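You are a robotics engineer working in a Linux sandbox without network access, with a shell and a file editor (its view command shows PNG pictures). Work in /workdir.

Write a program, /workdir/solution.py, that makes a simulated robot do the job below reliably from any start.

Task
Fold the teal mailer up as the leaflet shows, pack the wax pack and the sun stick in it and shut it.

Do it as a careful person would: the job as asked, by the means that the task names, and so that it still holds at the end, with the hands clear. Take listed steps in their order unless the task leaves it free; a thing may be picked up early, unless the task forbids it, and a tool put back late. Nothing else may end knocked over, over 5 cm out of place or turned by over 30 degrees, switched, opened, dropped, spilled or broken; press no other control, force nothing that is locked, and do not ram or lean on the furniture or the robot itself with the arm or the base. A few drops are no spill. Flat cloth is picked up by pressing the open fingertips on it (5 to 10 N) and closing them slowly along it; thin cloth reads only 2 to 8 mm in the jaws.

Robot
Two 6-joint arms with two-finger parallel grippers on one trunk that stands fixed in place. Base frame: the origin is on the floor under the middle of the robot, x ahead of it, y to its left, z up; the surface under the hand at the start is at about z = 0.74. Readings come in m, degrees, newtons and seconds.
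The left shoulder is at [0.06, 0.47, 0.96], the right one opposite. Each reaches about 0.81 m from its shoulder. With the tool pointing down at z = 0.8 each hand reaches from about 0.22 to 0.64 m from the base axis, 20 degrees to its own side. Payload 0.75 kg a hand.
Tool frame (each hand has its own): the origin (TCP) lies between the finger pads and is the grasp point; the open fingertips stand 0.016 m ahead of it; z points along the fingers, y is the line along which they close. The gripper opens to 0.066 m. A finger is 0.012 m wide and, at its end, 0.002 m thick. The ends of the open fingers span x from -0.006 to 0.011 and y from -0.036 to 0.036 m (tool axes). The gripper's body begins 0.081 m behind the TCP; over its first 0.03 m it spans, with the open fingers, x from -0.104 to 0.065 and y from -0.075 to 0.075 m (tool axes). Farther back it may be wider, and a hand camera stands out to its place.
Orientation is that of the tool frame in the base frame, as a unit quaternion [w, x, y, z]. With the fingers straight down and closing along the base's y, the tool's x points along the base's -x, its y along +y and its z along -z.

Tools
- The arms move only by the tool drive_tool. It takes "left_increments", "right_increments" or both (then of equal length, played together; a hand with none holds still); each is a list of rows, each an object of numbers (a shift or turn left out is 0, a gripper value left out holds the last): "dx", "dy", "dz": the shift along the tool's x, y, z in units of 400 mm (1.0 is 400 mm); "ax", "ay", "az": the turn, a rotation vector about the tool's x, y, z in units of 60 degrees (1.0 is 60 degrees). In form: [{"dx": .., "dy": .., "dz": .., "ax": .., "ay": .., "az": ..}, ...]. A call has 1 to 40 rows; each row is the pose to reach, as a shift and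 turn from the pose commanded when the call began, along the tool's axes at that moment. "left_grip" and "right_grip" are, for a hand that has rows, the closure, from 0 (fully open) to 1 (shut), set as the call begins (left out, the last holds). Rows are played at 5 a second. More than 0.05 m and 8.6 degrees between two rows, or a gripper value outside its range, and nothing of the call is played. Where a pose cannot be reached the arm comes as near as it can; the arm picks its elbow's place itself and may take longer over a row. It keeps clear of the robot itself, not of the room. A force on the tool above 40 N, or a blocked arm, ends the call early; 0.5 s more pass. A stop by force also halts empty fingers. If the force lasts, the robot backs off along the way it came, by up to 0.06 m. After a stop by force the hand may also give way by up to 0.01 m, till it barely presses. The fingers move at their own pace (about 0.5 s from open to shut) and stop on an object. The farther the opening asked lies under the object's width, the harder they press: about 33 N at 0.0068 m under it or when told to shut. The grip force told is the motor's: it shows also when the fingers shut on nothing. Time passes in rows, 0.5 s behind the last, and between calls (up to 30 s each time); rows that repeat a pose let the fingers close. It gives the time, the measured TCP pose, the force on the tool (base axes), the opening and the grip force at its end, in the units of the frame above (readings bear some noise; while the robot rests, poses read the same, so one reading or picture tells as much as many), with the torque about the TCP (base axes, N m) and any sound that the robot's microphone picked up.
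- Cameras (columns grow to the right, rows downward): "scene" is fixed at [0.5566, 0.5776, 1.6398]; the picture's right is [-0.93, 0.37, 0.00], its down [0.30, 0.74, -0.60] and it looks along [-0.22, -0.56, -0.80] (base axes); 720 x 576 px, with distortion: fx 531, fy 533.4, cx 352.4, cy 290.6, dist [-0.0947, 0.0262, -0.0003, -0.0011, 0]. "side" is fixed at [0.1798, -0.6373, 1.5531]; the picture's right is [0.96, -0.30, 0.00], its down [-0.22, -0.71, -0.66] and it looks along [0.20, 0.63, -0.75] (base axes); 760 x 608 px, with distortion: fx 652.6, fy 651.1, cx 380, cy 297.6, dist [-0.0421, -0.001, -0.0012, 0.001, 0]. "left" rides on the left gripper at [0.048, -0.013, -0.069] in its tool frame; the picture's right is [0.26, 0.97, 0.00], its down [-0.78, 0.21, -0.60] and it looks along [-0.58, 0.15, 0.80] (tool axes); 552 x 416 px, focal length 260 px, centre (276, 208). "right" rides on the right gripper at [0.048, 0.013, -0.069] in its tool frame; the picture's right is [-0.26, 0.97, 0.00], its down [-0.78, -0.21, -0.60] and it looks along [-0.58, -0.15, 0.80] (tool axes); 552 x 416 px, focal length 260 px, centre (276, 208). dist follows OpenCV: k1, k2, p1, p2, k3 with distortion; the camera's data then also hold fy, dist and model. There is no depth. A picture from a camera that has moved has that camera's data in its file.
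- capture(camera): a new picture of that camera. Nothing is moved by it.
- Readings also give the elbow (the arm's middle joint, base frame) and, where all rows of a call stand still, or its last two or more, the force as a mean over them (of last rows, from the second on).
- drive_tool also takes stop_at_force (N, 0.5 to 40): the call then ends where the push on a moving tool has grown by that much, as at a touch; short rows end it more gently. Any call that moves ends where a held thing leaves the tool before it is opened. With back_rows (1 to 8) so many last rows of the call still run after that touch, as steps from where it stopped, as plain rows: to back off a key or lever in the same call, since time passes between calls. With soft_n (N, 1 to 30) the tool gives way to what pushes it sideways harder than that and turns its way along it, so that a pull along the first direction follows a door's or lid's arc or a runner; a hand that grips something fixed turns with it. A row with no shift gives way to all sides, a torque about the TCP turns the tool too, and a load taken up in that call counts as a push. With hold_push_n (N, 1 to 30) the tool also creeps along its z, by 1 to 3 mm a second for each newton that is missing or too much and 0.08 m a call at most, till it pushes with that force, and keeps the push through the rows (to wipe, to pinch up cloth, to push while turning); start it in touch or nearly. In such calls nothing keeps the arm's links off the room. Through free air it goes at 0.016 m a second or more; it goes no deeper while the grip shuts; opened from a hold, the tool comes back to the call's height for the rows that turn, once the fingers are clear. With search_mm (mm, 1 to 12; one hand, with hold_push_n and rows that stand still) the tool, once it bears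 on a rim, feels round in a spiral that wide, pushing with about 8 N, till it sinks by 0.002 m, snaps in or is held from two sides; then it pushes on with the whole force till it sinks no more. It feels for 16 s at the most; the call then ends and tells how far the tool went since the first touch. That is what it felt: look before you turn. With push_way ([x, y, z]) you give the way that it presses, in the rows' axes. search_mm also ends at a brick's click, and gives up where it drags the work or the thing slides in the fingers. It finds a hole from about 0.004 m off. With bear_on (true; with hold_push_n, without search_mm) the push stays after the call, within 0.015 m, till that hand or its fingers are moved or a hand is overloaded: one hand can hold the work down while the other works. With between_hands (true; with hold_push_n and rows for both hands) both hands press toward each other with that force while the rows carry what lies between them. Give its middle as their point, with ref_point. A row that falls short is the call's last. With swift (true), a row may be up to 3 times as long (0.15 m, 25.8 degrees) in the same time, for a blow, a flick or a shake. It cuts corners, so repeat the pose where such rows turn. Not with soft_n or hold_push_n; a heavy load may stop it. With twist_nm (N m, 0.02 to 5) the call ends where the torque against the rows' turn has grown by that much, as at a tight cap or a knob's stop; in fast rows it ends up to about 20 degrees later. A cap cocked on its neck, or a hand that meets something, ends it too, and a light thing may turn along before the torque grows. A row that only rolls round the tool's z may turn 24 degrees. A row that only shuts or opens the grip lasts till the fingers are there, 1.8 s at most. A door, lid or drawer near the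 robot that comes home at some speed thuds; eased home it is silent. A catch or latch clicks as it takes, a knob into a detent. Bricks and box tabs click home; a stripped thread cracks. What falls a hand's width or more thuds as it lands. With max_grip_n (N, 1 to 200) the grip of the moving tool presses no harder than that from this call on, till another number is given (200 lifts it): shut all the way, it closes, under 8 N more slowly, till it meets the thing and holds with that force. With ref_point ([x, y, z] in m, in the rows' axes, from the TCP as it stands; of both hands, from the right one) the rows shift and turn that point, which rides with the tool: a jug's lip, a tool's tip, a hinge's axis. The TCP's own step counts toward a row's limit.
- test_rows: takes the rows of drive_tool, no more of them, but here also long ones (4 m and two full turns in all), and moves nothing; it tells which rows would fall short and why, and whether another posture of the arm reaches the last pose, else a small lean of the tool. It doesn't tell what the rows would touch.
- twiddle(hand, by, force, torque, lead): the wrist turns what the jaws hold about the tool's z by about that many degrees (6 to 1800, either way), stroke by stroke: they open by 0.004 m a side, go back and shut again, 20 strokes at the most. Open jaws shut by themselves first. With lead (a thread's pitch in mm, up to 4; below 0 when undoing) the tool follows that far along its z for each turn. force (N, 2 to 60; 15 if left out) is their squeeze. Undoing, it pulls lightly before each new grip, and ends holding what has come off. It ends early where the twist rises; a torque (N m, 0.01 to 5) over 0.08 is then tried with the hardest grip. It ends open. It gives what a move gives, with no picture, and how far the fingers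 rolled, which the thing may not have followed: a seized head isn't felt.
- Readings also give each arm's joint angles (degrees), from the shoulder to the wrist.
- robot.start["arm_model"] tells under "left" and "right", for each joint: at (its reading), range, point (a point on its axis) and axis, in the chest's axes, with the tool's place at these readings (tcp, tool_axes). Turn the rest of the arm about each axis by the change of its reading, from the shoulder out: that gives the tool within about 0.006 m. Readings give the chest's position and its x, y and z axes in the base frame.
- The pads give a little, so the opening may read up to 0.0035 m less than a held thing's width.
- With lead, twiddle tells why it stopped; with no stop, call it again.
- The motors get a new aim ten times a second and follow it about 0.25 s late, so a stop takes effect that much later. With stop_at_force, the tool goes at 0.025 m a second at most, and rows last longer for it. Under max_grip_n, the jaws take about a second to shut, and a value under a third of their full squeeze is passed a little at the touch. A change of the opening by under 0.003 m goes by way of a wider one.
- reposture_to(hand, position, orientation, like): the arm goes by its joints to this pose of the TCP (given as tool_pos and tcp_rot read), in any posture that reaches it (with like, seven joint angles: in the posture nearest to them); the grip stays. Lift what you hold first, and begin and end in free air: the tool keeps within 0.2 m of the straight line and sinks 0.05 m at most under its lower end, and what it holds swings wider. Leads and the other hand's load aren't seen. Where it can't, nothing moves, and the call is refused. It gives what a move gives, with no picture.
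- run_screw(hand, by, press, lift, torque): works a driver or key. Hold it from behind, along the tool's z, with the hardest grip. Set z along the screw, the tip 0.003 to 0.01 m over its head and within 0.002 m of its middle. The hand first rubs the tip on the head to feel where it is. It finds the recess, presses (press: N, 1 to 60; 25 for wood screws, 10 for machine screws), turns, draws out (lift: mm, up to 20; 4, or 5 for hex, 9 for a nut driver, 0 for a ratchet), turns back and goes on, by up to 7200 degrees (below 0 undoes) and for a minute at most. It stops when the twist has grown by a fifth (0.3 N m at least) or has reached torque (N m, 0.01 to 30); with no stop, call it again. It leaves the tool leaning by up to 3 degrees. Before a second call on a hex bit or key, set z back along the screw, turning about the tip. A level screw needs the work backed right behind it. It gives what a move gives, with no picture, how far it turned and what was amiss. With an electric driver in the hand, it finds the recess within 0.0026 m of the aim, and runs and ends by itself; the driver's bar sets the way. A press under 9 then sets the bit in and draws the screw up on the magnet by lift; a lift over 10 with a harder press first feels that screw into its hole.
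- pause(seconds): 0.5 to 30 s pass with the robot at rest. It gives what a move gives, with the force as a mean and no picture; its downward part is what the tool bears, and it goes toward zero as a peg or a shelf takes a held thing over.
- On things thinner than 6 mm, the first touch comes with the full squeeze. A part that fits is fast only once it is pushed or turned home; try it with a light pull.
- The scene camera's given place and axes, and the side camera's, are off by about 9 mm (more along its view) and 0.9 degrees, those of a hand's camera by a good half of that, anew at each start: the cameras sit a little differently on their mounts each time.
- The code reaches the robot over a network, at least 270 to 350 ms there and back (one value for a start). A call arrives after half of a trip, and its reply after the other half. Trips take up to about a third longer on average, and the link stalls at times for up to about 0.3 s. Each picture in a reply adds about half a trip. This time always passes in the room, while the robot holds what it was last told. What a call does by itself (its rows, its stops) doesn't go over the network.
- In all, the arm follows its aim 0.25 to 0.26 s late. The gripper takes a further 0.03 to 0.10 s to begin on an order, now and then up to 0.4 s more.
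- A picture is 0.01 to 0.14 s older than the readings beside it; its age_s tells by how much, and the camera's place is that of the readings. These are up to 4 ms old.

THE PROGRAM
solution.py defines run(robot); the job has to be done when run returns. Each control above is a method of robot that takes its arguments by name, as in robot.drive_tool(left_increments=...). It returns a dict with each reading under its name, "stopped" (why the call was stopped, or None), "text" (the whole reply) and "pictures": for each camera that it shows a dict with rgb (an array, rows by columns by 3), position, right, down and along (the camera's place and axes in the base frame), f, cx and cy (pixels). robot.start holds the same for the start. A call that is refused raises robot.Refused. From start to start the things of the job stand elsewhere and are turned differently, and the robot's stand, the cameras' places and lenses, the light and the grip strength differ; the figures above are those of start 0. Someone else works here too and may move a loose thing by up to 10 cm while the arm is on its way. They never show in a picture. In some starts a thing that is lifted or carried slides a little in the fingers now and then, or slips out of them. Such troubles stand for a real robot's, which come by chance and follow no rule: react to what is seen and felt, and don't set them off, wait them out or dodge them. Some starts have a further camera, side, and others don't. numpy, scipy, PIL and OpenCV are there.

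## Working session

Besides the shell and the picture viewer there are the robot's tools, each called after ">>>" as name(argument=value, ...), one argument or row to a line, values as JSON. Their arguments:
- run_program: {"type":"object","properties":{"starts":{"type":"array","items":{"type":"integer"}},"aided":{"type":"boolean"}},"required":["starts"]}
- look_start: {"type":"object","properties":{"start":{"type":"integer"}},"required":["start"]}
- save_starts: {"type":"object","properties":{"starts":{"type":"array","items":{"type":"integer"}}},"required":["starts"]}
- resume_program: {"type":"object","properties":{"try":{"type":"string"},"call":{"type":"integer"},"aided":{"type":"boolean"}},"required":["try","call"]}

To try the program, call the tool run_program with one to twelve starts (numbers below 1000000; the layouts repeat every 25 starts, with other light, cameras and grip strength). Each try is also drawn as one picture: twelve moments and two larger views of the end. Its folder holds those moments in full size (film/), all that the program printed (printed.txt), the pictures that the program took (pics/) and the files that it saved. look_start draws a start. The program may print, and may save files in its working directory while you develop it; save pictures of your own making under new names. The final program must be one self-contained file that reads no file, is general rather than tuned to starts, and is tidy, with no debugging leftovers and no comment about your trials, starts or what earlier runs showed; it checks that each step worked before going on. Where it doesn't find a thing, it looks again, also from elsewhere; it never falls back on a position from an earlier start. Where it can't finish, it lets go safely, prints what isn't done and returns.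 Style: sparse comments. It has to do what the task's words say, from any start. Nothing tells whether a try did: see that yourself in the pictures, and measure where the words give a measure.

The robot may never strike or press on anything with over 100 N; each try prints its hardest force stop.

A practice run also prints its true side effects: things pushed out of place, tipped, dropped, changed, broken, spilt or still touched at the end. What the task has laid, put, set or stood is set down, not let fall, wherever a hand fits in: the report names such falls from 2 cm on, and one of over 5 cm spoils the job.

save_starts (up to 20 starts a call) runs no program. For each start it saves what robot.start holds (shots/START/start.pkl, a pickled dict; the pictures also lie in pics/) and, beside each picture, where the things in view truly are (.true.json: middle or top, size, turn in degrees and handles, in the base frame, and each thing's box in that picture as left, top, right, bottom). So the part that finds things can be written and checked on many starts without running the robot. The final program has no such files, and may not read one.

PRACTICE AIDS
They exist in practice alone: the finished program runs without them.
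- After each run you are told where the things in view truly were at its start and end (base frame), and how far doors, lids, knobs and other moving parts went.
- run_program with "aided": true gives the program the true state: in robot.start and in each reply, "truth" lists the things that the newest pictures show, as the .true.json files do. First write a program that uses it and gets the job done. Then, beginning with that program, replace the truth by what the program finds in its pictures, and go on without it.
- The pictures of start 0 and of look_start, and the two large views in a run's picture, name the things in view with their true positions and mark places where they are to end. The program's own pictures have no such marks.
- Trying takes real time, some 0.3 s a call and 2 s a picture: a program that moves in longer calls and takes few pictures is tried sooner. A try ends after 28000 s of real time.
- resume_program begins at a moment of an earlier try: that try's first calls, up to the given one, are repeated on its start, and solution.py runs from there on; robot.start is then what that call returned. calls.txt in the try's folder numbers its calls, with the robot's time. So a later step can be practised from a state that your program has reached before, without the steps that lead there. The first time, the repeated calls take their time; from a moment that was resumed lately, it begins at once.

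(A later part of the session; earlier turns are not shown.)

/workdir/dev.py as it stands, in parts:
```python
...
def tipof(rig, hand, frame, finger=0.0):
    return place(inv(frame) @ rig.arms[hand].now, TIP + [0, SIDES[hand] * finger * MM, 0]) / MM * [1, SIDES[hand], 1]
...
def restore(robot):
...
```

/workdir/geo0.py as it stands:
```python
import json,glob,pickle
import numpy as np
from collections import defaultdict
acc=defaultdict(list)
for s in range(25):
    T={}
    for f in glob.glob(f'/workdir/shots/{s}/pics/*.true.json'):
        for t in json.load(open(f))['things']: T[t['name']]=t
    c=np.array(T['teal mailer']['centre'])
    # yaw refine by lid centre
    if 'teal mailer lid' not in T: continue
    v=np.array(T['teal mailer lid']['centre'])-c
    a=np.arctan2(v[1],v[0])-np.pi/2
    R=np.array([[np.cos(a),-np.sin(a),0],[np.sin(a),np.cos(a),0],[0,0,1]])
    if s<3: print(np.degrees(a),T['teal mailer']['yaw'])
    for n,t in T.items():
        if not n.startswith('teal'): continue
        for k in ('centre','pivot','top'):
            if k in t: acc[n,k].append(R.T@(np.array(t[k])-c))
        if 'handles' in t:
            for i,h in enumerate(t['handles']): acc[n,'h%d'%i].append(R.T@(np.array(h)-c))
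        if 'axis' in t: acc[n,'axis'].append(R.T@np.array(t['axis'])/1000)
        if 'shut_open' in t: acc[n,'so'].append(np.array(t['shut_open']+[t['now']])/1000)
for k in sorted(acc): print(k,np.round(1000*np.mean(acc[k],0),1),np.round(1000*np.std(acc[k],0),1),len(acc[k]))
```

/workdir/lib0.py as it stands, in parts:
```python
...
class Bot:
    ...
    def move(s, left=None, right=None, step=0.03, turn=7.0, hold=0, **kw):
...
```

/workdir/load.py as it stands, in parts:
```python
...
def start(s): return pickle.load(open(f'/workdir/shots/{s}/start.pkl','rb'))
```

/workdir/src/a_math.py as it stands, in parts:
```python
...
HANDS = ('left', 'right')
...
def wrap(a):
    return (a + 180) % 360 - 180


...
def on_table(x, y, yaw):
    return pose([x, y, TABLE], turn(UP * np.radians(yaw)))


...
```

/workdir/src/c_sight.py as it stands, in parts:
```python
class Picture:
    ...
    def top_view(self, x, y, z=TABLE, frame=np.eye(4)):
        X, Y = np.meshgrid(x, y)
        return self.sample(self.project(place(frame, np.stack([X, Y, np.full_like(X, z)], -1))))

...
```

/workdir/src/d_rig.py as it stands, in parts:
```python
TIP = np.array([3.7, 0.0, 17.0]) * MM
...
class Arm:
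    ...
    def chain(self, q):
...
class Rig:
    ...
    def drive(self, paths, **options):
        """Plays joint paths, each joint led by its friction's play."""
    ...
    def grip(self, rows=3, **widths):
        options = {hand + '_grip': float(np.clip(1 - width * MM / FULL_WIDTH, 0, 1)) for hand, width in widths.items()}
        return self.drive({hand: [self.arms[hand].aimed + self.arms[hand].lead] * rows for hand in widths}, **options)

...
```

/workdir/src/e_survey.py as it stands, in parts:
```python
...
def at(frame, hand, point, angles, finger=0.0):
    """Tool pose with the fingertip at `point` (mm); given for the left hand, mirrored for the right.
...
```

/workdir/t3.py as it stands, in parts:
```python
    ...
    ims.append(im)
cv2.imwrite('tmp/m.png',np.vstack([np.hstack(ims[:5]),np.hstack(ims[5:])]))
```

```bash
cd /workdir && cat src/d_rig.py src/e_survey.py dev.py build.py x2.py load.py
```

```text
TIP = np.array([3.7, 0.0, 17.0]) * MM
FULL_WIDTH = 0.066
PLAY = np.radians([0.28, 0.55, 0.42, 0.2, 0.15, 0.25])
TURNING = [0, 1, 3, 4, 5, 6]


def read_pose(reply, hand):
    w, x, y, z = reply[hand + '_tcp_rot']
    return pose(reply[hand + '_tool_pos'], Rotation.from_quat([x, y, z, w]).as_matrix())


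class Arm:
    """Kinematics of one arm as it is read, and the errors between that and the truth."""
    # Joint zeros, the arm's footing, the camera on the hand.
    SPREAD = np.r_[0.02, 0.01, 0.01, 0.05, 0.05, 0.05, 0.008, 0.005, 0.002, [0.006] * 3, [0.004] * 3, [0.006] * 3]

    def __init__(self, start, hand):
        model = start['arm_model'][hand]
        chest = pose(start['chest position'], np.array(start['chest axes']).T)
        self.hand = hand
        self.zero = np.radians(model['at'])[TURNING]
        self.range = np.radians(model['range'])[TURNING]
        self.points = place(chest, np.array(model['point'])[TURNING])
        self.axes = np.array([chest[:3, :3] @ unit(model['axis'][j]) for j in TURNING])
        self.home = chest @ pose(model['tcp'], turn(turn_of(np.array(model['tool_axes']).T)))
        self.mount = inv(read_pose(start, hand)) @ Picture(hand, start['pictures'][hand]).told
        self.errors = np.zeros(18)
        self.mount_errors = []
        self.read(start)
        self.told = read_pose(start, hand)
        self.aimed = self.q.copy()
        self.lead = np.zeros(6)

    def chain(self, q):
        T, points, axes = np.eye(4), [], []
        for point, axis, angle in zip(self.points, self.axes, q - self.zero):
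            points.append(place(T, point))
            axes.append(T[:3, :3] @ axis)
            T = T @ about(point, axis * angle)
        T = T @ self.home
        return T, np.vstack([np.cross(axes, T[:3, 3] - points).T, 0.2 * np.transpose(axes)])

    def joints_for(self, goal, q, steps=30):
        for _ in range(steps):
            T, J = self.chain(q)
            miss = np.r_[goal[:3, 3] - T[:3, 3], 0.2 * turn_of(goal[:3, :3] @ T[:3, :3].T)]
            if np.linalg.norm(miss) < 3e-5:
                break
            dq = np.linalg.solve(J.T @ J + 2e-5 * np.eye(6), J.T @ miss)
            q = np.clip(q + dq / max(1, np.abs(dq).max() / 0.4), *self.range.T)
        return q, np.linalg.norm(miss)

    def footing(self, errors):
        return shifted(about(self.points[1], errors[9:12]), errors[6:9])

    def truly(self, q, errors=None):
        errors = self.errors if errors is None else errors
        return self.footing(errors) @ self.chain(q + errors[:6])[0]

    def camera(self, q, errors=None):
        errors = self.errors if errors is None else errors
        return self.truly(q, errors) @ self.mount @ nudge(errors[12:])

    def solve(self, goal, q):
        q, miss = self.joints_for(inv(self.footing(self.errors)) @ goal, q + self.errors[:6])
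        return q - self.errors[:6], miss

    def read(self, reply):
        q = np.radians(reply[self.hand + '_joint angles'])[TURNING]
        T, J = self.chain(q)
        miss = np.array(reply[self.hand + '_tool_pos']) - T[:3, 3]
        self.q = q + J[:3].T @ np.linalg.solve(J[:3] @ J[:3].T + 0.004 * np.eye(3), miss)
        self.width = reply[self.hand + '_grip_width']
        self.force = np.array(reply[self.hand + '_ft_force'])

    @property
    def now(self):
        return self.truly(self.q)

    @property
    def goal(self):
        return self.truly(self.aimed)


class Rig:
    """Moves the arms in true coordinates and takes pictures with true camera poses."""

    def __init__(self, robot):
        self.robot = robot
        self.arms = {hand: Arm(robot.start, hand) for hand in HANDS}
        self.fixed = {name: np.zeros(6) for name in ('scene', 'side') if name in robot.start['pictures']}
        self.views = []
        self.blanks = []

    def drive(self, paths, **options):
        """Plays joint paths, each joint led by its friction's play."""
        count = len(next(iter(paths.values())))
        for first in range(0, count, 40):
            for hand, path in paths.items():
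                arm, rows = self.arms[hand], []
                poses = [arm.chain(q)[0] for q in path[first:first + 40]]
                for T in poses:
                    v = twist(inv(arm.told) @ T)
                    v = np.r_[v[:3] / 0.4, np.degrees(v[3:]) / 60]
                    rows.append(dict(zip(('dx', 'dy', 'dz', 'ax', 'ay', 'az'), map(float, v))))
                options[hand + '_increments'] = rows
                arm.next = poses[-1]
            reply = self.robot.drive_tool(**options)
            for hand, arm in self.arms.items():
                arm.read(reply)
                if hand in paths:
                    arm.told = arm.next
            if reply['stopped']:
                self.stopped(reply, paths)
                return reply
        return reply

    def stopped(self, reply, paths):
        print('stopped:', reply['stopped'])
        for hand in paths:
            arm = self.arms[hand]
            arm.told, arm.aimed, arm.lead = read_pose(reply, hand), arm.q.copy(), np.zeros(6)

    def move(self, left=None, right=None, speed=100, spin=30, hold=0, **options):
        """Takes the tools through lists of true poses, in step, at `speed` mm/s and `spin` degrees/s."""
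        ways = {hand: way if isinstance(way, list) else [way]
                for hand, way in zip(HANDS, (left, right)) if way is not None}
        legs = max(map(len, ways.values()))
        ways = {hand: [self.arms[hand].goal] + way + way[-1:] * (legs - len(way)) for hand, way in ways.items()}
        counts = [max(int(np.ceil(max(d / MM / speed, a / spin, 0.01) * 5 - 0.01))
                      for d, a in (gap(way[i], way[i + 1]) for way in ways.values())) for i in range(legs)]
        plans = {}
        for hand, way in ways.items():
            arm = self.arms[hand]
            q, lead, path = arm.aimed, arm.lead, []
            for i, count in enumerate(counts):
                for k in range(count):
                    goal = between(way[i], way[i + 1], (k + 1) / count)
                    reached, miss = arm.solve(goal, q)
                    if miss > 3 * MM:
                        raise Trouble(f'the {hand} hand cannot reach {np.round(goal[:3, 3], 3)}')
                    lead = np.clip(lead + 6 * (reached - q), -PLAY, PLAY)
                    q = reached
                    path.append(q + lead)
            plans[hand] = q, lead, path + path[-1:] * hold
        for hand, (q, lead, _) in plans.items():
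            self.arms[hand].aimed, self.arms[hand].lead = q, lead
        return self.drive({hand: plan[2] for hand, plan in plans.items()}, **options)

    def miss(self, hand):
        arm = self.arms[hand]
        return place(arm.now, TIP) - place(arm.goal, TIP)

    def settle(self, *hands, within=1.2, tries=4):
        """In free air, corrects what friction has left of the last move."""
        for _ in range(tries):
            paths = {}
            for hand in hands:
                arm = self.arms[hand]
                if np.linalg.norm(self.miss(hand)) > within * MM:
                    J = arm.chain(arm.q)[1][:3, :3]
                    short = np.r_[np.linalg.solve(J.T @ J + 0.002 * np.eye(3), J.T @ -self.miss(hand)), 0, 0, 0]
                    lag = arm.aimed + arm.lead - arm.q
                    slack = np.where(np.abs(short) > 0.0012, np.maximum(0.85 * PLAY - lag * np.sign(short), 0), 0)
                    arm.lead = np.clip(arm.lead + 0.8 * short + slack * np.sign(short), -2.5 * PLAY, 2.5 * PLAY)
                    paths[hand] = [arm.aimed + arm.lead]
            if not paths:
                return
            self.drive(paths)

    def grip(self, rows=3, **widths):
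        options = {hand + '_grip': float(np.clip(1 - width * MM / FULL_WIDTH, 0, 1)) for hand, width in widths.items()}
        return self.drive({hand: [self.arms[hand].aimed + self.arms[hand].lead] * rows for hand in widths}, **options)

    def look(self, camera):
        picture = Picture(camera, self.robot.capture(camera=camera)['pictures'][camera])
        if camera in self.arms:
            picture.joints = self.arms[camera].q.copy()
        return self.posed(picture)

    def posed(self, picture):
        if picture.camera in self.arms:
            picture.pose = self.arms[picture.camera].camera(picture.joints)
        else:
            picture.pose = picture.told @ nudge(self.fixed[picture.camera])
        return picture

    def calibrate(self):
        """Fits the arms' and cameras' errors, and the blank's places, to all views of the flat blank."""
        names = list(self.arms) + list(self.fixed)
        parts = [arm.errors for arm in self.arms.values()] + list(self.fixed.values()) + self.blanks
        cuts = np.cumsum([len(part) for part in parts])[:-1]

        def misfit(v):
            split = np.split(v, cuts)
            errors, blanks = dict(zip(names, split)), split[len(names):]
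            out = []
            for picture, lying, seen, weight in self.views:
                e = errors[picture.camera]
                if picture.camera in self.arms:
                    C = self.arms[picture.camera].camera(picture.joints, e)
                else:
                    C = picture.told @ nudge(e)
                out.append(soft(weight @ twist(inv(on_table(*blanks[lying]) @ seen) @ C), 3))
            for hand, arm in self.arms.items():
                out.append(errors[hand] / Arm.SPREAD)
                if arm.mount_errors:
                    out.append((errors[hand][12:] - np.median(arm.mount_errors, 0)) / np.repeat([0.4 * MM, 0.004], 3))
            out += [errors[name] / [0.006, 0.006, 0.012, 0.012, 0.012, 0.012] for name in self.fixed]
            return np.concatenate(out)
        scale = np.r_[np.full(cuts[len(names) - 1], 0.01), [0.01, 0.01, 1] * len(self.blanks)]
        fit = least_squares(misfit, np.concatenate(parts), x_scale=scale, max_nfev=15, ftol=1e-3)
        split = np.split(fit.x, cuts)
        for name, errors in zip(names, split):
            if name in self.arms:
                self.arms[name].errors = errors
            else:
                self.fixed[name] = errors
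        self.blanks = split[len(names):]
        return np.linalg.norm(fit.fun[:6 * len(self.views)].reshape(-1, 6), axis=1)


def pointing(heading, tilt, roll=0.0):
    """Tool axes: fingers `tilt` degrees off straight down toward `heading`; at roll 0 the jaws are level."""
    return (turn(UP * np.radians(heading)) @ turn([0, -np.radians(tilt), 0])
            @ np.diag([-1.0, 1, -1]) @ turn(UP * np.radians(roll)))


def at(frame, hand, point, angles, finger=0.0):
    """Tool pose with the fingertip at `point` (mm); given for the left hand, mirrored for the right.

    `finger` is how far (mm) along the jaws' line the tip in question stands from their middle.
    """
    s = SIDES[hand]
    R = pointing(s * angles[0], angles[1], s * angles[2])
    return frame @ pose(np.array(point) * [1, s, 1] * MM - R @ (TIP + [0, s * finger * MM, 0]), R)


def rest(hand):
    return at(on_table(0, 0, 0), hand, (270, 430, 230), (0, 0, 0))


SURVEY = (((-40, 80, 190), (0, 5, 0)), ((-70, 60, 110), (0, 25, 30)), ((-20, 110, 90), (-90, 15, 0)),
          ((0, 170, 60), (-100, 40, 0)), ((-20, 150, 70), (-100, 45, -80)), ((20, 100, 80), (-125, 30, -70)),
          ((-60, 120, 70), (-80, 15, -100)))


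def note_view(rig, picture, coarse=False):
    """Adds a picture of the flat blank, as it lies now, to the calibration."""
    blank = on_table(*rig.blanks[-1])
    if coarse:
        blank = find_blank([picture], rig.blanks[-1][2])[0]
    seen, weight, count = view_of_blank(picture, blank)
    if count >= 50:
        rig.views.append((picture, len(rig.blanks) - 1, seen, weight))
    return count


def survey(rig):
    rig.grip(left=66, right=66, rows=1)
    rig.move(rest('left'), rest('right'), speed=200, spin=40)
    pictures = [rig.look(name) for name in rig.fixed]
    blank, score = find_blank(pictures[:1])
    rig.blanks.append(np.r_[blank[:2, 3], np.degrees(twist(blank)[5])])
    for picture in pictures:
        note_view(rig, picture, True)
    for hand, arm in rig.arms.items():
        for i, (point, angles) in enumerate(SURVEY):
            rig.move(**{hand: at(on_table(*rig.blanks[-1][:2], 0), hand, point, angles)}, speed=200, spin=40, hold=1)
            picture = rig.look(hand)
            mount = camera_on_hand(picture, arm.mount, arm.width)
            if mount is not None:
                arm.mount_errors.append(mount)
            count = note_view(rig, picture, i == 0)
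            misfits = rig.calibrate()
            print(hand, count, misfits[-1].round(1))
        rig.move(**{hand: rest(hand)}, speed=200, spin=40)
    print(misfits.round(1))


# ---- development only ----
import pickle, base64, zlib, time
np.set_printoptions(precision=1, suppress=True, linewidth=170)
SHORT = {'front wall': 'F', 'back wall': 'B', 'lid': 'Lid', 'tuck flap': 'Tk'}
for _h in HANDS:
    for _n, _k in (('front ear', 'fe'), ('back ear', 'be'), ('outer wall', 'o'), ('wall top', 't'), ('inner wall', 'i'), ('lid wing', 'w')):
        SHORT[_h + ' ' + _n] = _h[0] + _k
class Spy:
    def __init__(s, robot, calls=0):
        s.robot = robot; s.start = robot.start; s.Refused = robot.Refused; s.calls = calls; s.truth = robot.start.get('truth'); s.last = None
    def __getattr__(s, name):
        def call(**kw):
            r = getattr(s.robot, name)(**kw); s.calls += 1
            if r.get('truth') and name == 'capture': s.truth = r['truth']
            if name != 'capture': s.last = r
            return r
        return call
def true_state(rig, cams=('scene',)):
    T = {}
    for c in cams:
        rig.look(c)
        for t in rig.robot.truth or []: T[t['name']] = t
    return T
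def tell(rig, tag='', cams=('scene',)):
    T = true_state(rig, cams); m = T.get('teal mailer')
    a = {SHORT[n[12:]]: t['now'] for n, t in T.items() if 'now' in t}
    print(f'[{rig.robot.calls}] {tag}:', ' '.join(f'{k}={a[k]:.0f}' for k in SHORT.values() if k in a and abs(a[k]) > .6),
          '|', (np.array(m['centre']) * 1000, wrap(m['yaw'] + 90), m['tilt']) if m else '', '?' + ','.join(k for k in SHORT.values() if k not in a) if SHOW_HIDDEN else '')
    return a
SHOW_HIDDEN = False
def tipof(rig, hand, frame, finger=0.0):
    return place(inv(frame) @ rig.arms[hand].now, TIP + [0, SIDES[hand] * finger * MM, 0]) / MM * [1, SIDES[hand], 1]
def checkpoint(rig, name, **extra):
    st = {k: v for k, v in rig.__dict__.items() if k not in ('robot', 'arms', 'views')}
    views = []
    for p, *rest_ in rig.views:
        views.append(({k: v for k, v in p.__dict__.items() if k != 'rgb'}, *rest_))
    pickle.dump((rig.robot.calls, st, {h: a.__dict__ for h, a in rig.arms.items()}, views, extra), open(f'ck_{name}.pkl', 'wb'))
    print('checkpoint', name, 'call', rig.robot.calls)
def restore(robot):
    calls, st, arms, views, extra = pickle.loads(zlib.decompress(base64.b64decode(STATE)))
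    rig = Rig.__new__(Rig); rig.__dict__.update(st); rig.robot = Spy(robot, calls); rig.arms = {}; rig.views = []
    for h, d in arms.items():
        rig.arms[h] = Arm.__new__(Arm); rig.arms[h].__dict__.update(d)
    for d, *rest_ in views:
        p = Picture.__new__(Picture); p.__dict__.update(d); rig.views.append((p, *rest_))
    return rig, extra
#!/usr/bin/env python3
"""build.py exp.py [run_dir ckname]  -> solution.py (dev build)"""
import sys,glob,base64,zlib,pickle
src=''.join(open(f).read() for f in sorted(glob.glob('/workdir/src/[a-y]_*.py')))+open('/workdir/dev.py').read()
if len(sys.argv)>2:
    d=glob.glob(f'/workdir/runs/{sys.argv[2]}*/ck_{sys.argv[3]}.pkl')[0]; b=open(d,'rb').read()
    src+='STATE = %r\n'%base64.b64encode(zlib.compress(b)).decode(); print(d.split('/')[-2],'call',pickle.loads(b)[0])
src+=open(sys.argv[1]).read(); compile(src,'s','exec'); open('/workdir/solution.py','w').write(src)
def run(robot):
    rig, _ = restore(robot)
    F = on_table(*rig.blanks[-1])
    A = (-90, 30, 0)
    rig.move(right=at(F, 'right', (-10, 10, 60), A), left=at(F, 'left', (-75, 200, 120), (-90, 30, -90)))
    rig.move(right=at(F, 'right', (-10, 10, 12), A)); print(rig.miss('right') / MM); rig.settle('right'); print(rig.miss('right') / MM)
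    for z in (6, 3, 0, -4, -8, -12):
        rig.move(right=at(F, 'right', (-10, 10, z), A), speed=20, hold=1); print(z, tipof(rig, 'right', F), rig.arms['right'].force)
    A = (-90, 58, -90); f = 33
    print([tipof(rig, 'left', F, s) for s in (-33, 33)])
    f = min((-33, 33), key=lambda s: tipof(rig, 'left', F, s)[2])
    rig.move(left=at(F, 'left', (-75, 140, 30), A, f))
    rig.move(left=at(F, 'left', (-75, 135, 8), A, f)); rig.settle('left')
    for p in ((-75, 135, 0), (-75, 135, -3), (-75, 128, -3), (-75, 124, -3), (-75, 120, -3), (-75, 116, -3)):
        rig.move(left=at(F, 'left', p, A, f), speed=20, hold=1); print(p, tipof(rig, 'left', F, f), rig.arms['left'].force)
    tell(rig, 'pushed', ('left', 'scene'))
    for p in ((-75, 116, 2), (-75, 116, 6), (-75, 114, 12), (-75, 108, 18)):
        rig.move(left=at(F, 'left', p, A, f), speed=20, hold=1); print(p, tipof(rig, 'left', F, f), rig.arms['left'].force)
        tell(rig, 'lift', ('left', 'side'))
    checkpoint(rig, 'a')
import glob,pickle,json,time
exec(''.join(open(f).read() for f in sorted(glob.glob('/workdir/src/[a-y]_*.py'))))
np.set_printoptions(precision=1,suppress=True,linewidth=180)
def start(s): return pickle.load(open(f'/workdir/shots/{s}/start.pkl','rb'))
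```

View /workdir/start0/pics/000_scene.png

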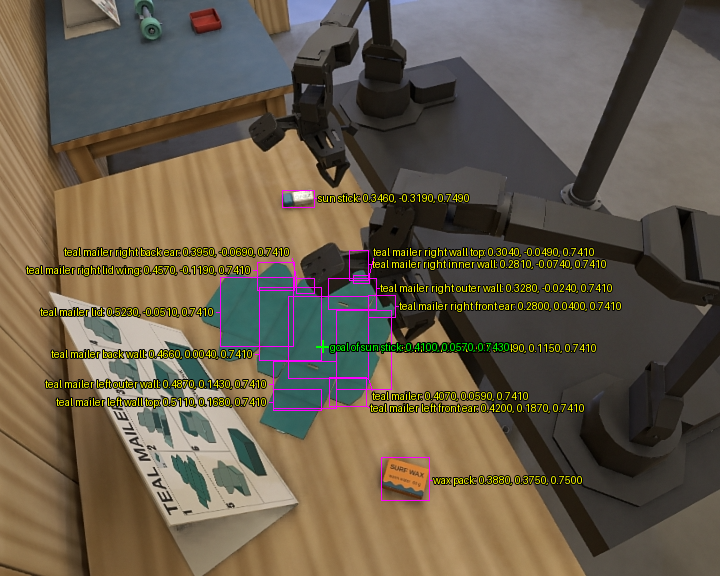

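```bash
cd /workdir && ls runs/008_start6 runs/008_start6/film runs/008_start6/pics pics tmp; cat runs/008_start6/printed.txt; cat shots/6/pics/*scene*.true.json | python3 -c "
import json,sys
d=json.load(sys.stdin)
for t in (d if isinstance(d,list) else d.get('things',d)): print(t)
" | cut -c1-330
```

```text
pics:

runs/008_start6:
calls.txt
ck_a.pkl
film
film.png
pics
printed.txt
solution.py

runs/008_start6/film:
00_0s.png
01_15s.png
02_22s.png
03_36s.png
04_45s.png
05_61s.png
06_66s.png
07_78s.png
08_84s.png
09_95s.png
10_100s.png
11_110s.png

runs/008_start6/pics:
044_scene.json
044_scene.png
072_left.json
072_left.png
073_scene.json
073_scene.png
075_left.json
075_left.png
076_side.json
076_side.png
078_left.json
078_left.png
079_side.json
079_side.png
082_left.json
082_left.png
083_side.json
083_side.png
085_left.json
085_left.png
086_side.json
086_side.png

tmp:
a.png
avg.npy
cal.pkl
cal2.pkl
m.png
m2.png
ref.npy
[-2.1  0.2 -0.8]
[-0.7  0.6 -0.6]
6 [-10.   11.8   6.1] [-3.3 -6.2  3.4]
3 [-9.6 10.2  4.5] [-4.6 -6.5  5. ]
0 [-8.9  8.4  4.5] [-5.7 -7.4  8.2]
-4 [-8.5  6.5  4.4] [-6.8 -7.4 10.4]
-8 [-8.   3.8  4.4] [-6.8 -8.3 13.8]
-12 [-7.9  1.5  4.2] [-6.8 -9.6 16.5]
[array([-75.6, 169.4, 137.5]), array([-75.4, 226.2, 103.8])]
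(-75, 135, 0) [-73.  134.6   1.8] [-7.2  5.4  7.4]
(-75, 135, -3) [-72.3 135.3   0.8] [-8.2  7.2 12.1]
(-75, 128, -3) [-72.1 135.6   0.4] [-0.7 12.3 12.2]
(-75, 124, -3) [-72.1 135.6   0.3] [-0.7 15.7 12.1]
(-75, 120, -3) [-72.  135.4   0.1] [-3.4 19.2 17.7]
(-75, 116, -3) [-72.1 135.5   0.1] [-3.4 22.5 17. ]
[59] pushed:  | (array([376.,  11., 741.]), -23.0, 0) 
(-75, 116, 2) [-72.1 134.8   0.9] [ 4.  11.  -0.8]
[62] lift:  | (array([376.,  11., 741.]), -23.0, 0) 
(-75, 116, 6) [-72.1 134.8   1. ] [ 5.4 10.1 -5.9]
[65] lift:  | (array([376.,  11., 741.]), -23.0, 0) 
(-75, 114, 12) [-71.8 134.4   6.4] [ 6.8 10.3 -6.8]
[68] lift: lfe=7 | (array([376.,  11., 741.]), -23.0, 0) 
(-75, 108, 18) [-71.1 133.8   9.8] [ 7.  14.7 -4.7]
[71] lift: lfe=12 | (array([377.,  11., 741.]), -23.0, 0) 
checkpoint a call 71
{'name': 'teal mailer', 'centre': [0.37, 0.003, 0.741], 'size': [0.166, 0.098, 0.003], 'yaw': -113.0, 'tilt': 0, 'foot_top_z': [0.74, 0.743], 'box': [335, 283, 429, 361]}
{'name': 'wax pack', 'centre': [0.418, 0.376, 0.75], 'size': [0.07, 0.048, 0.02], 'yaw': -17.0, 'tilt': 0, 'foot_top_z': [0.74, 0.76], 'box': [262, 457, 315, 506]}
{'name': 'teal mailer inside', 'top': [0.373, 0.001, 0.743], 'size': [0.122, 0.071], 'yaw': -113.0}
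{'name': 'sun stick', 'centre': [0.482, -0.311, 0.749], 'size': [0.074, 0.034, 0.018], 'yaw': -20.0, 'tilt': 0, 'foot_top_z': [0.74, 0.758], 'box': [362, 189, 377, 198]}
{'name': 'teal mailer right outer wall', 'centre': [0.325, -0.103, 0.741], 'moves': 'turns', 'axis': [-0.92, 0.39, 0.0], 'pivot': [0.337, -0.074, 0.741], 'now': -0.0, 'shut_open': [90.0, 0.0], 'box': [390, 265, 449, 308]}
{'name': 'teal mailer right wall top', 'centre': [0.312, -0.135, 0.741], 'moves': 'turns', 'axis': [-0.92, 0.39, 0.0], 'pivot': [0.313, -0.132, 0.741], 'now': -0.0, 'shut_open': [90.0, 0.0], 'box': [411, 265, 449, 288]}
{'name': 'teal mailer right back ear', 'centre': [0.403, -0.121, 0.741], 'handles': [[0.394, -0.134, 0.741]], 'moves': 'turns', 'axis': [-0.92, 0.39, 0.0], 'pivot': [0.414, -0.103, 0.741], 'now': 0.0, 'shut_open': [90.0, 0.0], 'box': [366, 264, 396, 283]}
{'name': 'teal mailer right inner wall', 'centre': [0.298, -0.167, 0.741], 'handles': [[0.289, -0.188, 0.741]], 'moves': 'turns', 'axis': [-0.92, 0.39, 0.0], 'pivot': [0.31, -0.138, 0.741], 'now': -0.0, 'shut_open': [90.0, 0.0], 'box': [413, 249, 458, 286]}
{'name': 'teal mailer right front ear', 'centre': [0.258, -0.06, 0.741], 'handles': [[0.255, -0.076, 0.741]], 'moves': 'turns', 'axis': [-0.92, 0.39, 0.0], 'pivot': [0.264, -0.039, 0.741], 'now': -0.0, 'shut_open': [90.0, 0.0], 'box': [430, 298, 460, 324]}
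{'name': 'teal mailer back wall', 'centre': [0.444, -0.029, 0.741], 'moves': 'turns', 'axis': [-0.39, -0.92, 0.0], 'pivot': [0.415, -0.016, 0.741], 'now': -0.0, 'shut_open': [90.0, 0.0], 'box': [312, 269, 382, 331]}
{'name': 'teal mailer right lid wing', 'centre': [0.479, -0.147, 0.741], 'handles': [[0.479, -0.171, 0.741]], 'moves': 'turns', 'axis': [-0.92, 0.39, 0.0], 'pivot': [0.487, -0.125, 0.741], 'now': 0.0, 'shut_open': [90.0, 0.0], 'box': [331, 241, 366, 271]}
{'name': 'teal mailer front wall', 'centre': [0.296, 0.034, 0.741], 'moves': 'turns', 'axis': [0.39, 0.92, 0.0], 'pivot': [0.325, 0.022, 0.741], 'now': 0.0, 'shut_open': [90.0, 0.0], 'box': [376, 309, 454, 378]}
{'name': 'teal mailer left front ear', 'centre': [0.336, 0.127, 0.741], 'handles': [[0.346, 0.14, 0.741]], 'moves': 'turns', 'axis': [0.92, -0.39, 0.0], 'pivot': [0.326, 0.108, 0.741], 'now': -0.0, 'shut_open': [90.0, 0.0], 'box': [363, 360, 401, 388]}
{'name': 'teal mailer lid', 'centre': [0.517, -0.059, 0.741], 'moves': 'turns', 'axis': [-0.39, -0.92, 0.0], 'pivot': [0.473, -0.041, 0.741], 'now': -0.0, 'shut_open': [90.0, 0.0], 'box': [280, 249, 362, 312]}
{'name': 'teal mailer left outer wall', 'centre': [0.414, 0.109, 0.741], 'moves': 'turns', 'axis': [0.92, -0.39, 0.0], 'pivot': [0.402, 0.079, 0.741], 'now': -0.0, 'shut_open': [90.0, 0.0], 'box': [311, 332, 375, 383]}
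{'name': 'teal mailer left wall top', 'centre': [0.428, 0.141, 0.741], 'moves': 'turns', 'axis': [0.92, -0.39, 0.0], 'pivot': [0.427, 0.137, 0.741], 'now': -0.0, 'shut_open': [90.0, 0.0], 'box': [311, 354, 351, 383]}
```

View /workdir/runs/008_start6/pics/086_side.png

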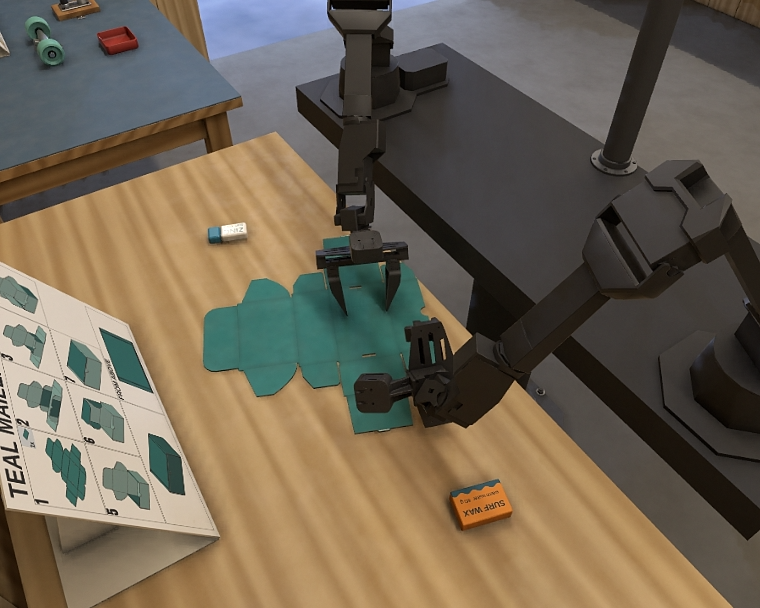

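```bash
cd /workdir && python3 - <<'E'
from load import *
s=start(6)
for h in HANDS:
    m=s['arm_model'][h]
    for k,v in m.items(): print(h,k,np.round(np.array(v),3).tolist())
import json
for i in range(25):
    T={t['name']:t for f in glob.glob(f'shots/{i}/pics/*.true.json') for t in json.load(open(f))}
    m=T.get('teal mailer'); 
    print(i, m['centre'][:2], wrap(m['yaw']+90), T['wax pack']['centre'][:2], T['sun stick']['centre'][:2], list(start(i)['pictures']), [k for k in T if not k.startswith('teal') and k not in('wax pack','sun stick')])
E
```

```text
left at [50.92, 11.99, 0.0, 79.92, 0.03, 89.38, 50.71]
left range [[-175.0, 175.0], [-104.0, 70.0], [0.0, 0.0], [2.0, 178.0], [-175.0, 175.0], [-105.0, 126.0], [-175.0, 175.0]]
left point [[0.06, 0.47, -0.048], [0.06, 0.47, 0.0], [0.06, 0.47, 0.0], [0.136, 0.376, 0.281], [0.262, 0.221, 0.274], [0.325, 0.144, 0.271], [0.324, 0.145, 0.166]]
left axis [[0.0, 0.0, -1.0], [0.776, 0.63, 0.0], [0.0, 0.0, 0.0], [0.776, 0.63, 0.0], [-0.63, 0.776, 0.033], [0.776, 0.63, -0.001], [0.015, -0.017, 1.0]]Traceback (most recent call last):
    return bound(*args, **kwds)
numpy._core._exceptions._UFuncOutputCastingError: Cannot cast ufunc 'multiply' output from dtype('float64') to dtype('bool') with casting rule 'same_kind'

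During handling of the above exception, another exception occurred:

Traceback (most recent call last):
  File "<stdin>", line 5, in <module>
numpy._core._exceptions._UFuncOutputCastingError: Cannot cast ufunc 'multiply' output from dtype('float64') to dtype('bool') with casting rule 'same_kind'
```

```bash
cd /workdir && python3 - <<'E'
from load import *
import json
for i in range(25):
    T={t['name']:t for f in glob.glob(f'shots/{i}/pics/*.true.json') for t in json.load(open(f))}
    m=T.get('teal mailer'); 
    print(i, m['centre'][:2], wrap(m['yaw']+90), T['wax pack']['centre'][:2], T['sun stick']['centre'][:2], list(start(i)['pictures']), [k for k in T if not k.startswith('teal') and k not in('wax pack','sun stick')], start(i)['chest position'])
E
ls start0 start0/pics
```

```text
start0:
pics

start0/pics:
000_left.json
000_left.png
000_right.json
000_right.png
000_scene.json
000_scene.png
000_side.json
000_side.pngTraceback (most recent call last):
  File "<stdin>", line 4, in <module>
TypeError: string indices must be integers, not 'str'
```

```bash
cd /workdir && python3 - <<'E'
from load import *
tiles=[]
for i in range(25):
    s=start(i)
    p=Picture('scene',s['pictures']['scene']); p.rgb=s['pictures']['scene']['rgb'].astype(np.float32)
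    x=np.arange(0.0,0.85,0.003); y=np.arange(-0.55,0.55,0.003)
    v=p.top_view(x,y).astype(np.uint8)
    v=np.ascontiguousarray(v.transpose(1,0,2)[::-1,::-1])
    cv2.putText(v,str(i),(5,20),0,0.7,(255,255,255),2)
    tiles.append(v)
M=np.vstack([np.hstack(tiles[r*5:r*5+5]) for r in range(5)])
cv2.imwrite('tmp/m.png',M[...,::-1]); print(M.shape)
E
```

```text
(1420, 1835, 3)
```

View /workdir/tmp/m.png

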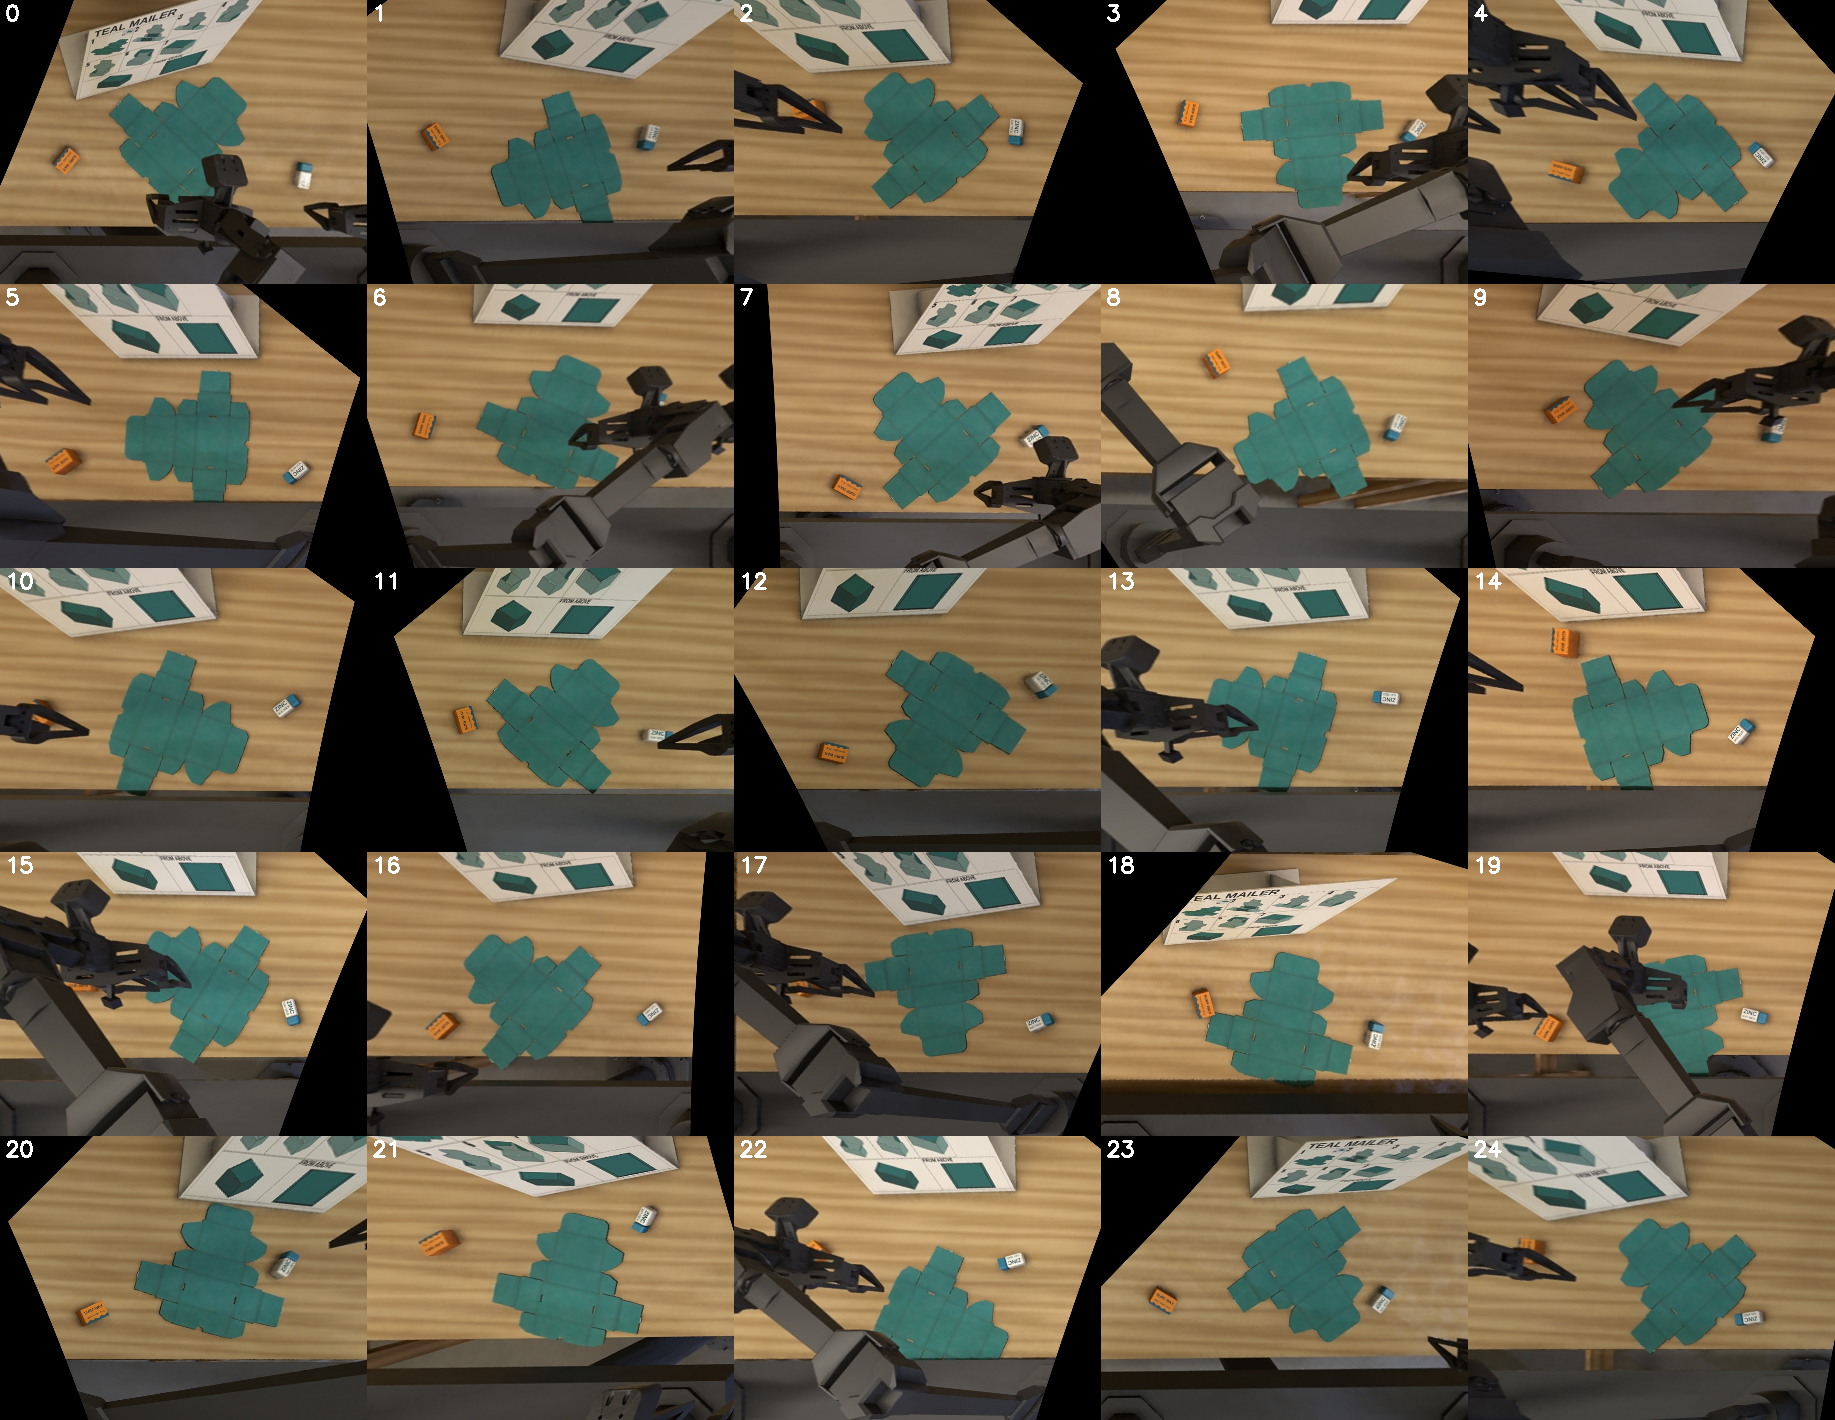

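```bash
cd /workdir && cat >> load.py <<'E'

def truth(i):
    T={}
    for f in glob.glob(f'/workdir/shots/{i}/pics/*.true.json'):
        d=json.load(open(f)); d=d if isinstance(d,list) else d['things']
        for t in d: T[t['name']]=t
    return T
E
python3 - <<'E'
from load import *
for i in range(25):
    T=truth(i)
    m=T.get('teal mailer'); 
    print(i, m['centre'][:2], wrap(m['yaw']+90), T['wax pack']['centre'][:2], T['sun stick']['centre'][:2], 'side' in (start(i)['pictures']), [k for k in T if not k.startswith('teal') and k not in('wax pack','sun stick')], start(i)['chest position'][2])
E
```

```text
0 [0.407, 0.059] -44.0 [0.388, 0.375] [0.346, -0.319] True [] 0.9601
1 [0.37, -0.109] 107.0 [0.444, 0.335] [0.438, -0.315] True [] 0.9597
2 [0.382, -0.053] 40.0 [0.5, 0.311] [0.438, -0.3] True [] 0.96
3 [0.505, -0.101] -175.0 [0.518, 0.278] [0.471, -0.398] True [] 0.9601
4 [0.412, -0.113] 130.0 [0.335, 0.235] [0.385, -0.329] True [] 0.9598
5 [0.37, -0.068] 87.0 [0.306, 0.371] [0.277, -0.331] True [] 0.96
6 [0.37, 0.003] -23.0 [0.418, 0.376] [0.482, -0.311] True [] 0.9601
7 [0.373, -0.065] 41.0 [0.264, 0.235] [0.417, -0.315] True [] 0.9599
8 [0.435, -0.075] 117.0 [0.614, 0.245] [0.434, -0.28] True [] 0.96
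9 [0.384, 0.02] 40.0 [0.471, 0.31] [0.416, -0.298] True [] 0.96
10 [0.383, 0.054] -109.0 [0.406, 0.37] [0.439, -0.327] True [] 0.9599
11 [0.347, -0.004] -41.0 [0.392, 0.255] [0.348, -0.324] True [] 0.96
12 [0.444, -0.09] 147.0 [0.294, 0.273] [0.488, -0.32] True [] 0.9601
13 [0.379, -0.022] 73.0 [0.382, 0.299] [0.454, -0.309] True [] 0.96
14 [0.352, 0.082] -73.0 [0.597, 0.216] [0.345, -0.287] True [] 0.9601
15 [0.426, -0.102] 58.0 [0.46, 0.296] [0.37, -0.319] True [] 0.9601
16 [0.385, 0.022] 47.0 [0.33, 0.305] [0.367, -0.305] True [] 0.96
17 [0.505, -0.022] -172.0 [0.457, 0.368] [0.339, -0.35] True [] 0.96
18 [0.3, 0.004] -13.0 [0.419, 0.232] [0.328, -0.272] True [] 0.9599
19 [0.412, -0.06] -168.0 [0.317, 0.288] [0.356, -0.314] True [] 0.96
20 [0.383, -0.073] -15.0 [0.322, 0.274] [0.463, -0.28] True [] 0.9599
21 [0.343, -0.077] -13.0 [0.525, 0.271] [0.588, -0.312] True [] 0.9599
22 [0.312, -0.022] -115.0 [0.495, 0.284] [0.473, -0.298] True [] 0.9602
23 [0.482, -0.038] -145.0 [0.367, 0.355] [0.364, -0.292] True [] 0.9599
24 [0.405, -0.14] 44.0 [0.528, 0.328] [0.331, -0.313] True [] 0.9598
```

```bash
cd /workdir && mkdir -p old && mv a[0-9].py e[0-9].py geo0.py kin0.py lib0.py rect?.py t?.py vis0.py old/ && cat > x3.py <<'E'
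def run(robot):
    rig, _ = restore(robot)
    W = on_table(0, 0, 0)
    log = []
    rig.grip(left=0)
    arm = rig.arms['left']
    for P, A in (((330, 300), (-20, 25, 0)), ((520, 260), (-100, 40, -90))):
        rig.move(left=at(W, 'left', P + (60,), A), speed=150)
        rig.move(left=at(W, 'left', P + (4,), A), speed=50)
        q0 = arm.aimed.copy()
        T, J = arm.chain(q0)
        K = np.array([200, 265, 227, 30, 37, 20.])
        Jp = J[:3] + np.cross(J[3:].T / 0.2, T[:3, :3] @ TIP).T
        for f in [(0, 0, 0), (0, 0, -6), (0, 0, -12), (0, 0, -18), (0, 0, -22), (7, 0, -20), (0, 0, -20), (-7, 0, -20), (0, 0, -20), (0, 7, -20), (0, 0, -20), (0, -7, -20), (0, 0, -20), (0, 0, -14), (0, 0, -8), (0, 0, 0)]:
            qc = q0 + Jp.T @ np.array(f, float) / K
            rig.drive({'left': [qc] * 4})
            r = rig.robot.last
            log.append((P, f, qc, arm.q.copy(), arm.force, np.array(r['left_wrist_torque']), arm.chain(arm.q)[1], tipof(rig, 'left', W)))
            print(f, arm.force, tipof(rig, 'left', W))
        rig.move(left=at(W, 'left', P + (80,), A), speed=100)
    pickle.dump(log, open('log.pkl', 'wb'))
E
./build.py x3.py 007 cal
```

```text
007_start6 call 35
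```

>>> resume_program(
  try="runs/007_start6",
  call=35,
  aided=true,
)

```text
start 6: the program ran to its end; ended at 134 s after 39 calls; force stops 0; side effects: none; picture: runs/009_start6/film.png
truly, at the start (base frame, m): teal mailer middle [0.37, 0.003, 0.741], turned -113.0 degrees; wax pack middle [0.418, 0.376, 0.75], turned -17.0 degrees; teal mailer inside top [0.373, 0.001, 0.743], turned -113.0 degrees; sun stick middle [0.482, -0.311, 0.749], turned -20.0 degrees; teal mailer right outer wall middle [0.325, -0.103, 0.741], turned to -0.0 degrees (shut 90.0, open 0.0); teal mailer right wall top middle [0.312, -0.135, 0.741], turned to -0.0 degrees (shut 90.0, open 0.0); teal mailer right back ear middle [0.403, -0.121, 0.741], turned to 0.0 degrees (shut 90.0, open 0.0); teal mailer right inner wall middle [0.298, -0.167, 0.741], turned to -0.0 degrees (shut 90.0, open 0.0); teal mailer right front ear middle [0.258, -0.06, 0.741], turned to -0.0 degrees (shut 90.0, open 0.0); teal mailer back wall middle [0.444, -0.029, 0.741], turned to -0.0 degrees (shut 90.0, open 0.0); teal mailer right lid wing middle [0.479, -0.147, 0.741], turned to 0.0 degrees (shut 90.0, open 0.0); teal mailer front wall middle [0.296, 0.034, 0.741], turned to 0.0 degrees (shut 90.0, open 0.0); teal mailer left front ear middle [0.336, 0.127, 0.741], turned to -0.0 degrees (shut 90.0, open 0.0); teal mailer lid middle [0.517, -0.059, 0.741], turned to -0.0 degrees (shut 90.0, open 0.0); teal mailer left outer wall middle [0.414, 0.109, 0.741], turned to -0.0 degrees (shut 90.0, open 0.0); teal mailer left wall top middle [0.428, 0.141, 0.741], turned to -0.0 degrees (shut 90.0, open 0.0)
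truly, at the end (base frame, m): teal mailer middle [0.37, 0.003, 0.741], turned -113.0 degrees; wax pack middle [0.418, 0.376, 0.75], turned -17.0 degrees; teal mailer inside top [0.373, 0.001, 0.743], turned -113.0 degrees; sun stick middle [0.482, -0.311, 0.749], turned -20.0 degrees; teal mailer left inner wall middle [0.441, 0.172, 0.741], turned to -0.0 degrees (shut 90.0, open 0.0); teal mailer left wall top middle [0.428, 0.141, 0.741], turned to -0.0 degrees (shut 90.0, open 0.0); teal mailer left outer wall middle [0.414, 0.109, 0.741], turned to -0.0 degrees (shut 90.0, open 0.0); teal mailer left back ear middle [0.482, 0.065, 0.741], turned to 0.0 degrees (shut 90.0, open 0.0); teal mailer left front ear middle [0.336, 0.127, 0.741], turned to -0.0 degrees (shut 90.0, open 0.0); teal mailer left lid wing middle [0.553, 0.028, 0.741], turned to 0.0 degrees (shut 90.0, open 0.0); teal mailer back wall middle [0.444, -0.029, 0.741], turned to -0.0 degrees (shut 90.0, open 0.0); teal mailer lid middle [0.517, -0.059, 0.741], turned to -0.0 degrees (shut 90.0, open 0.0); teal mailer front wall middle [0.296, 0.034, 0.741], turned to 0.0 degrees (shut 90.0, open 0.0); teal mailer right inner wall middle [0.298, -0.167, 0.741], turned to -0.0 degrees (shut 90.0, open 0.0); teal mailer tuck flap middle [0.586, -0.088, 0.741], turned to -0.0 degrees (shut 90.0, open 0.0); leaflet middle [0.816, 0.017, 0.873], turned -91.0 degrees
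truly, parts that move: teal mailer right outer wall turns from 90 (shut) to 0 (open) degrees: -0 at the start, -0 to -0 on the way, -0 at the end; teal mailer right wall top turns from 90 (shut) to 0 (open) degrees: -0 at the start, -0 to -0 on the way, -0 at the end; teal mailer right back ear turns from 90 (shut) to 0 (open) degrees: 0 at the start, 0 to 0 on the way, 0 at the end; teal mailer right inner wall turns from 90 (shut) to 0 (open) degrees: -0 at the start, -0 to -0 on the way, -0 at the end; teal mailer right front ear turns from 90 (shut) to 0 (open) degrees: -0 at the start, -0 to -0 on the way, -0 at the end; teal mailer back wall turns from 90 (shut) to 0 (open) degrees: -0 at the start, -0 to -0 on the way, -0 at the end; teal mailer right lid wing turns from 90 (shut) to 0 (open) degrees: 0 at the start, 0 to 0 on the way, 0 at the end; teal mailer front wall turns from 90 (shut) to 0 (open) degrees: 0 at the start, 0 to 0 on the way, 0 at the end
(0, 0, 0) [ 0.8 -0.3 -2.8] [329.9 298.3   3.4]
(0, 0, -6) [ 2.5 -0.6  0.8] [327.7 297.2   2.7]
(0, 0, -12) [0.7 0.  0.6] [323.  297.8   0.7]
(0, 0, -18) [ 1.1  1.1 11.2] [323.2 298.    0.7]
(0, 0, -22) [0.6 0.7 8.1] [323.1 298.1   0.7]
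(7, 0, -20) [-5.8  2.5  7. ] [323.1 297.5   0.7]
(0, 0, -20) [ 1.8  1.8 10. ] [323.2 298.1   0.7]
(-7, 0, -20) [8.6 0.2 8.5] [321.7 298.7   0.8]
(0, 0, -20) [-1.2  3.4 13.3] [321.6 298.    0.8]
(0, 7, -20) [-2.4  0.  11.5] [321.6 297.9   0.8]
(0, 0, -20) [-3.6  4.2 14.9] [321.6 297.9   0.7]
(0, -7, -20) [-4.2  9.4 15.1] [321.5 298.    0.7]
(0, 0, -20) [-1.7  4.6 14.6] [321.6 297.9   0.8]
(0, 0, -14) [-3.9  3.3 11.8] [321.5 297.7   0.7]
(0, 0, -8) [-4.8  3.2  5.2] [321.4 297.5   0.7]
(0, 0, 0) [-1.9  1.9 -0.6] [328.2 298.3   3.2]
(0, 0, 0) [ 0.5 -0.1 -1.7] [519.1 258.3   1.9]
(0, 0, -6) [-1.5 -0.4  3.7] [518.3 259.8  -0.5]
(0, 0, -12) [ 0.   0.  11.4] [518.3 259.9  -0.5]
(0, 0, -18) [ 1.3 -0.4 19.3] [518.4 259.9  -0.6]
(0, 0, -22) [-2.1  0.  24. ] [518.4 260.   -0.5]
(7, 0, -20) [-16.9   4.9  27.9] [518.7 259.9  -0.9]
(0, 0, -20) [-1.6  0.4 22.7] [518.4 259.9  -0.5]
(-7, 0, -20) [ 9.6 -4.1 16.9] [518.1 259.9  -0.2]
(0, 0, -20) [-3.8 -0.1 23. ] [518.4 259.8  -0.5]
(0, 7, -20) [-0.4 -4.4 24.4] [518.4 259.6  -0.7]
(0, 0, -20) [-4.7 -0.6 23.8] [518.5 259.7  -0.7]
(0, -7, -20) [-1.5  3.8 20.4] [518.6 259.9  -0.7]
(0, 0, -20) [-6.1  0.  24.3] [518.7 259.8  -0.7]
(0, 0, -14) [-2.9  0.3 15.3] [518.7 259.7  -0.7]
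(0, 0, -8) [0.8 0.4 5.9] [518.5 259.7  -0.7]
(0, 0, 0) [-5.5  0.7  1.9] [517.5 255.8   2.5]
```

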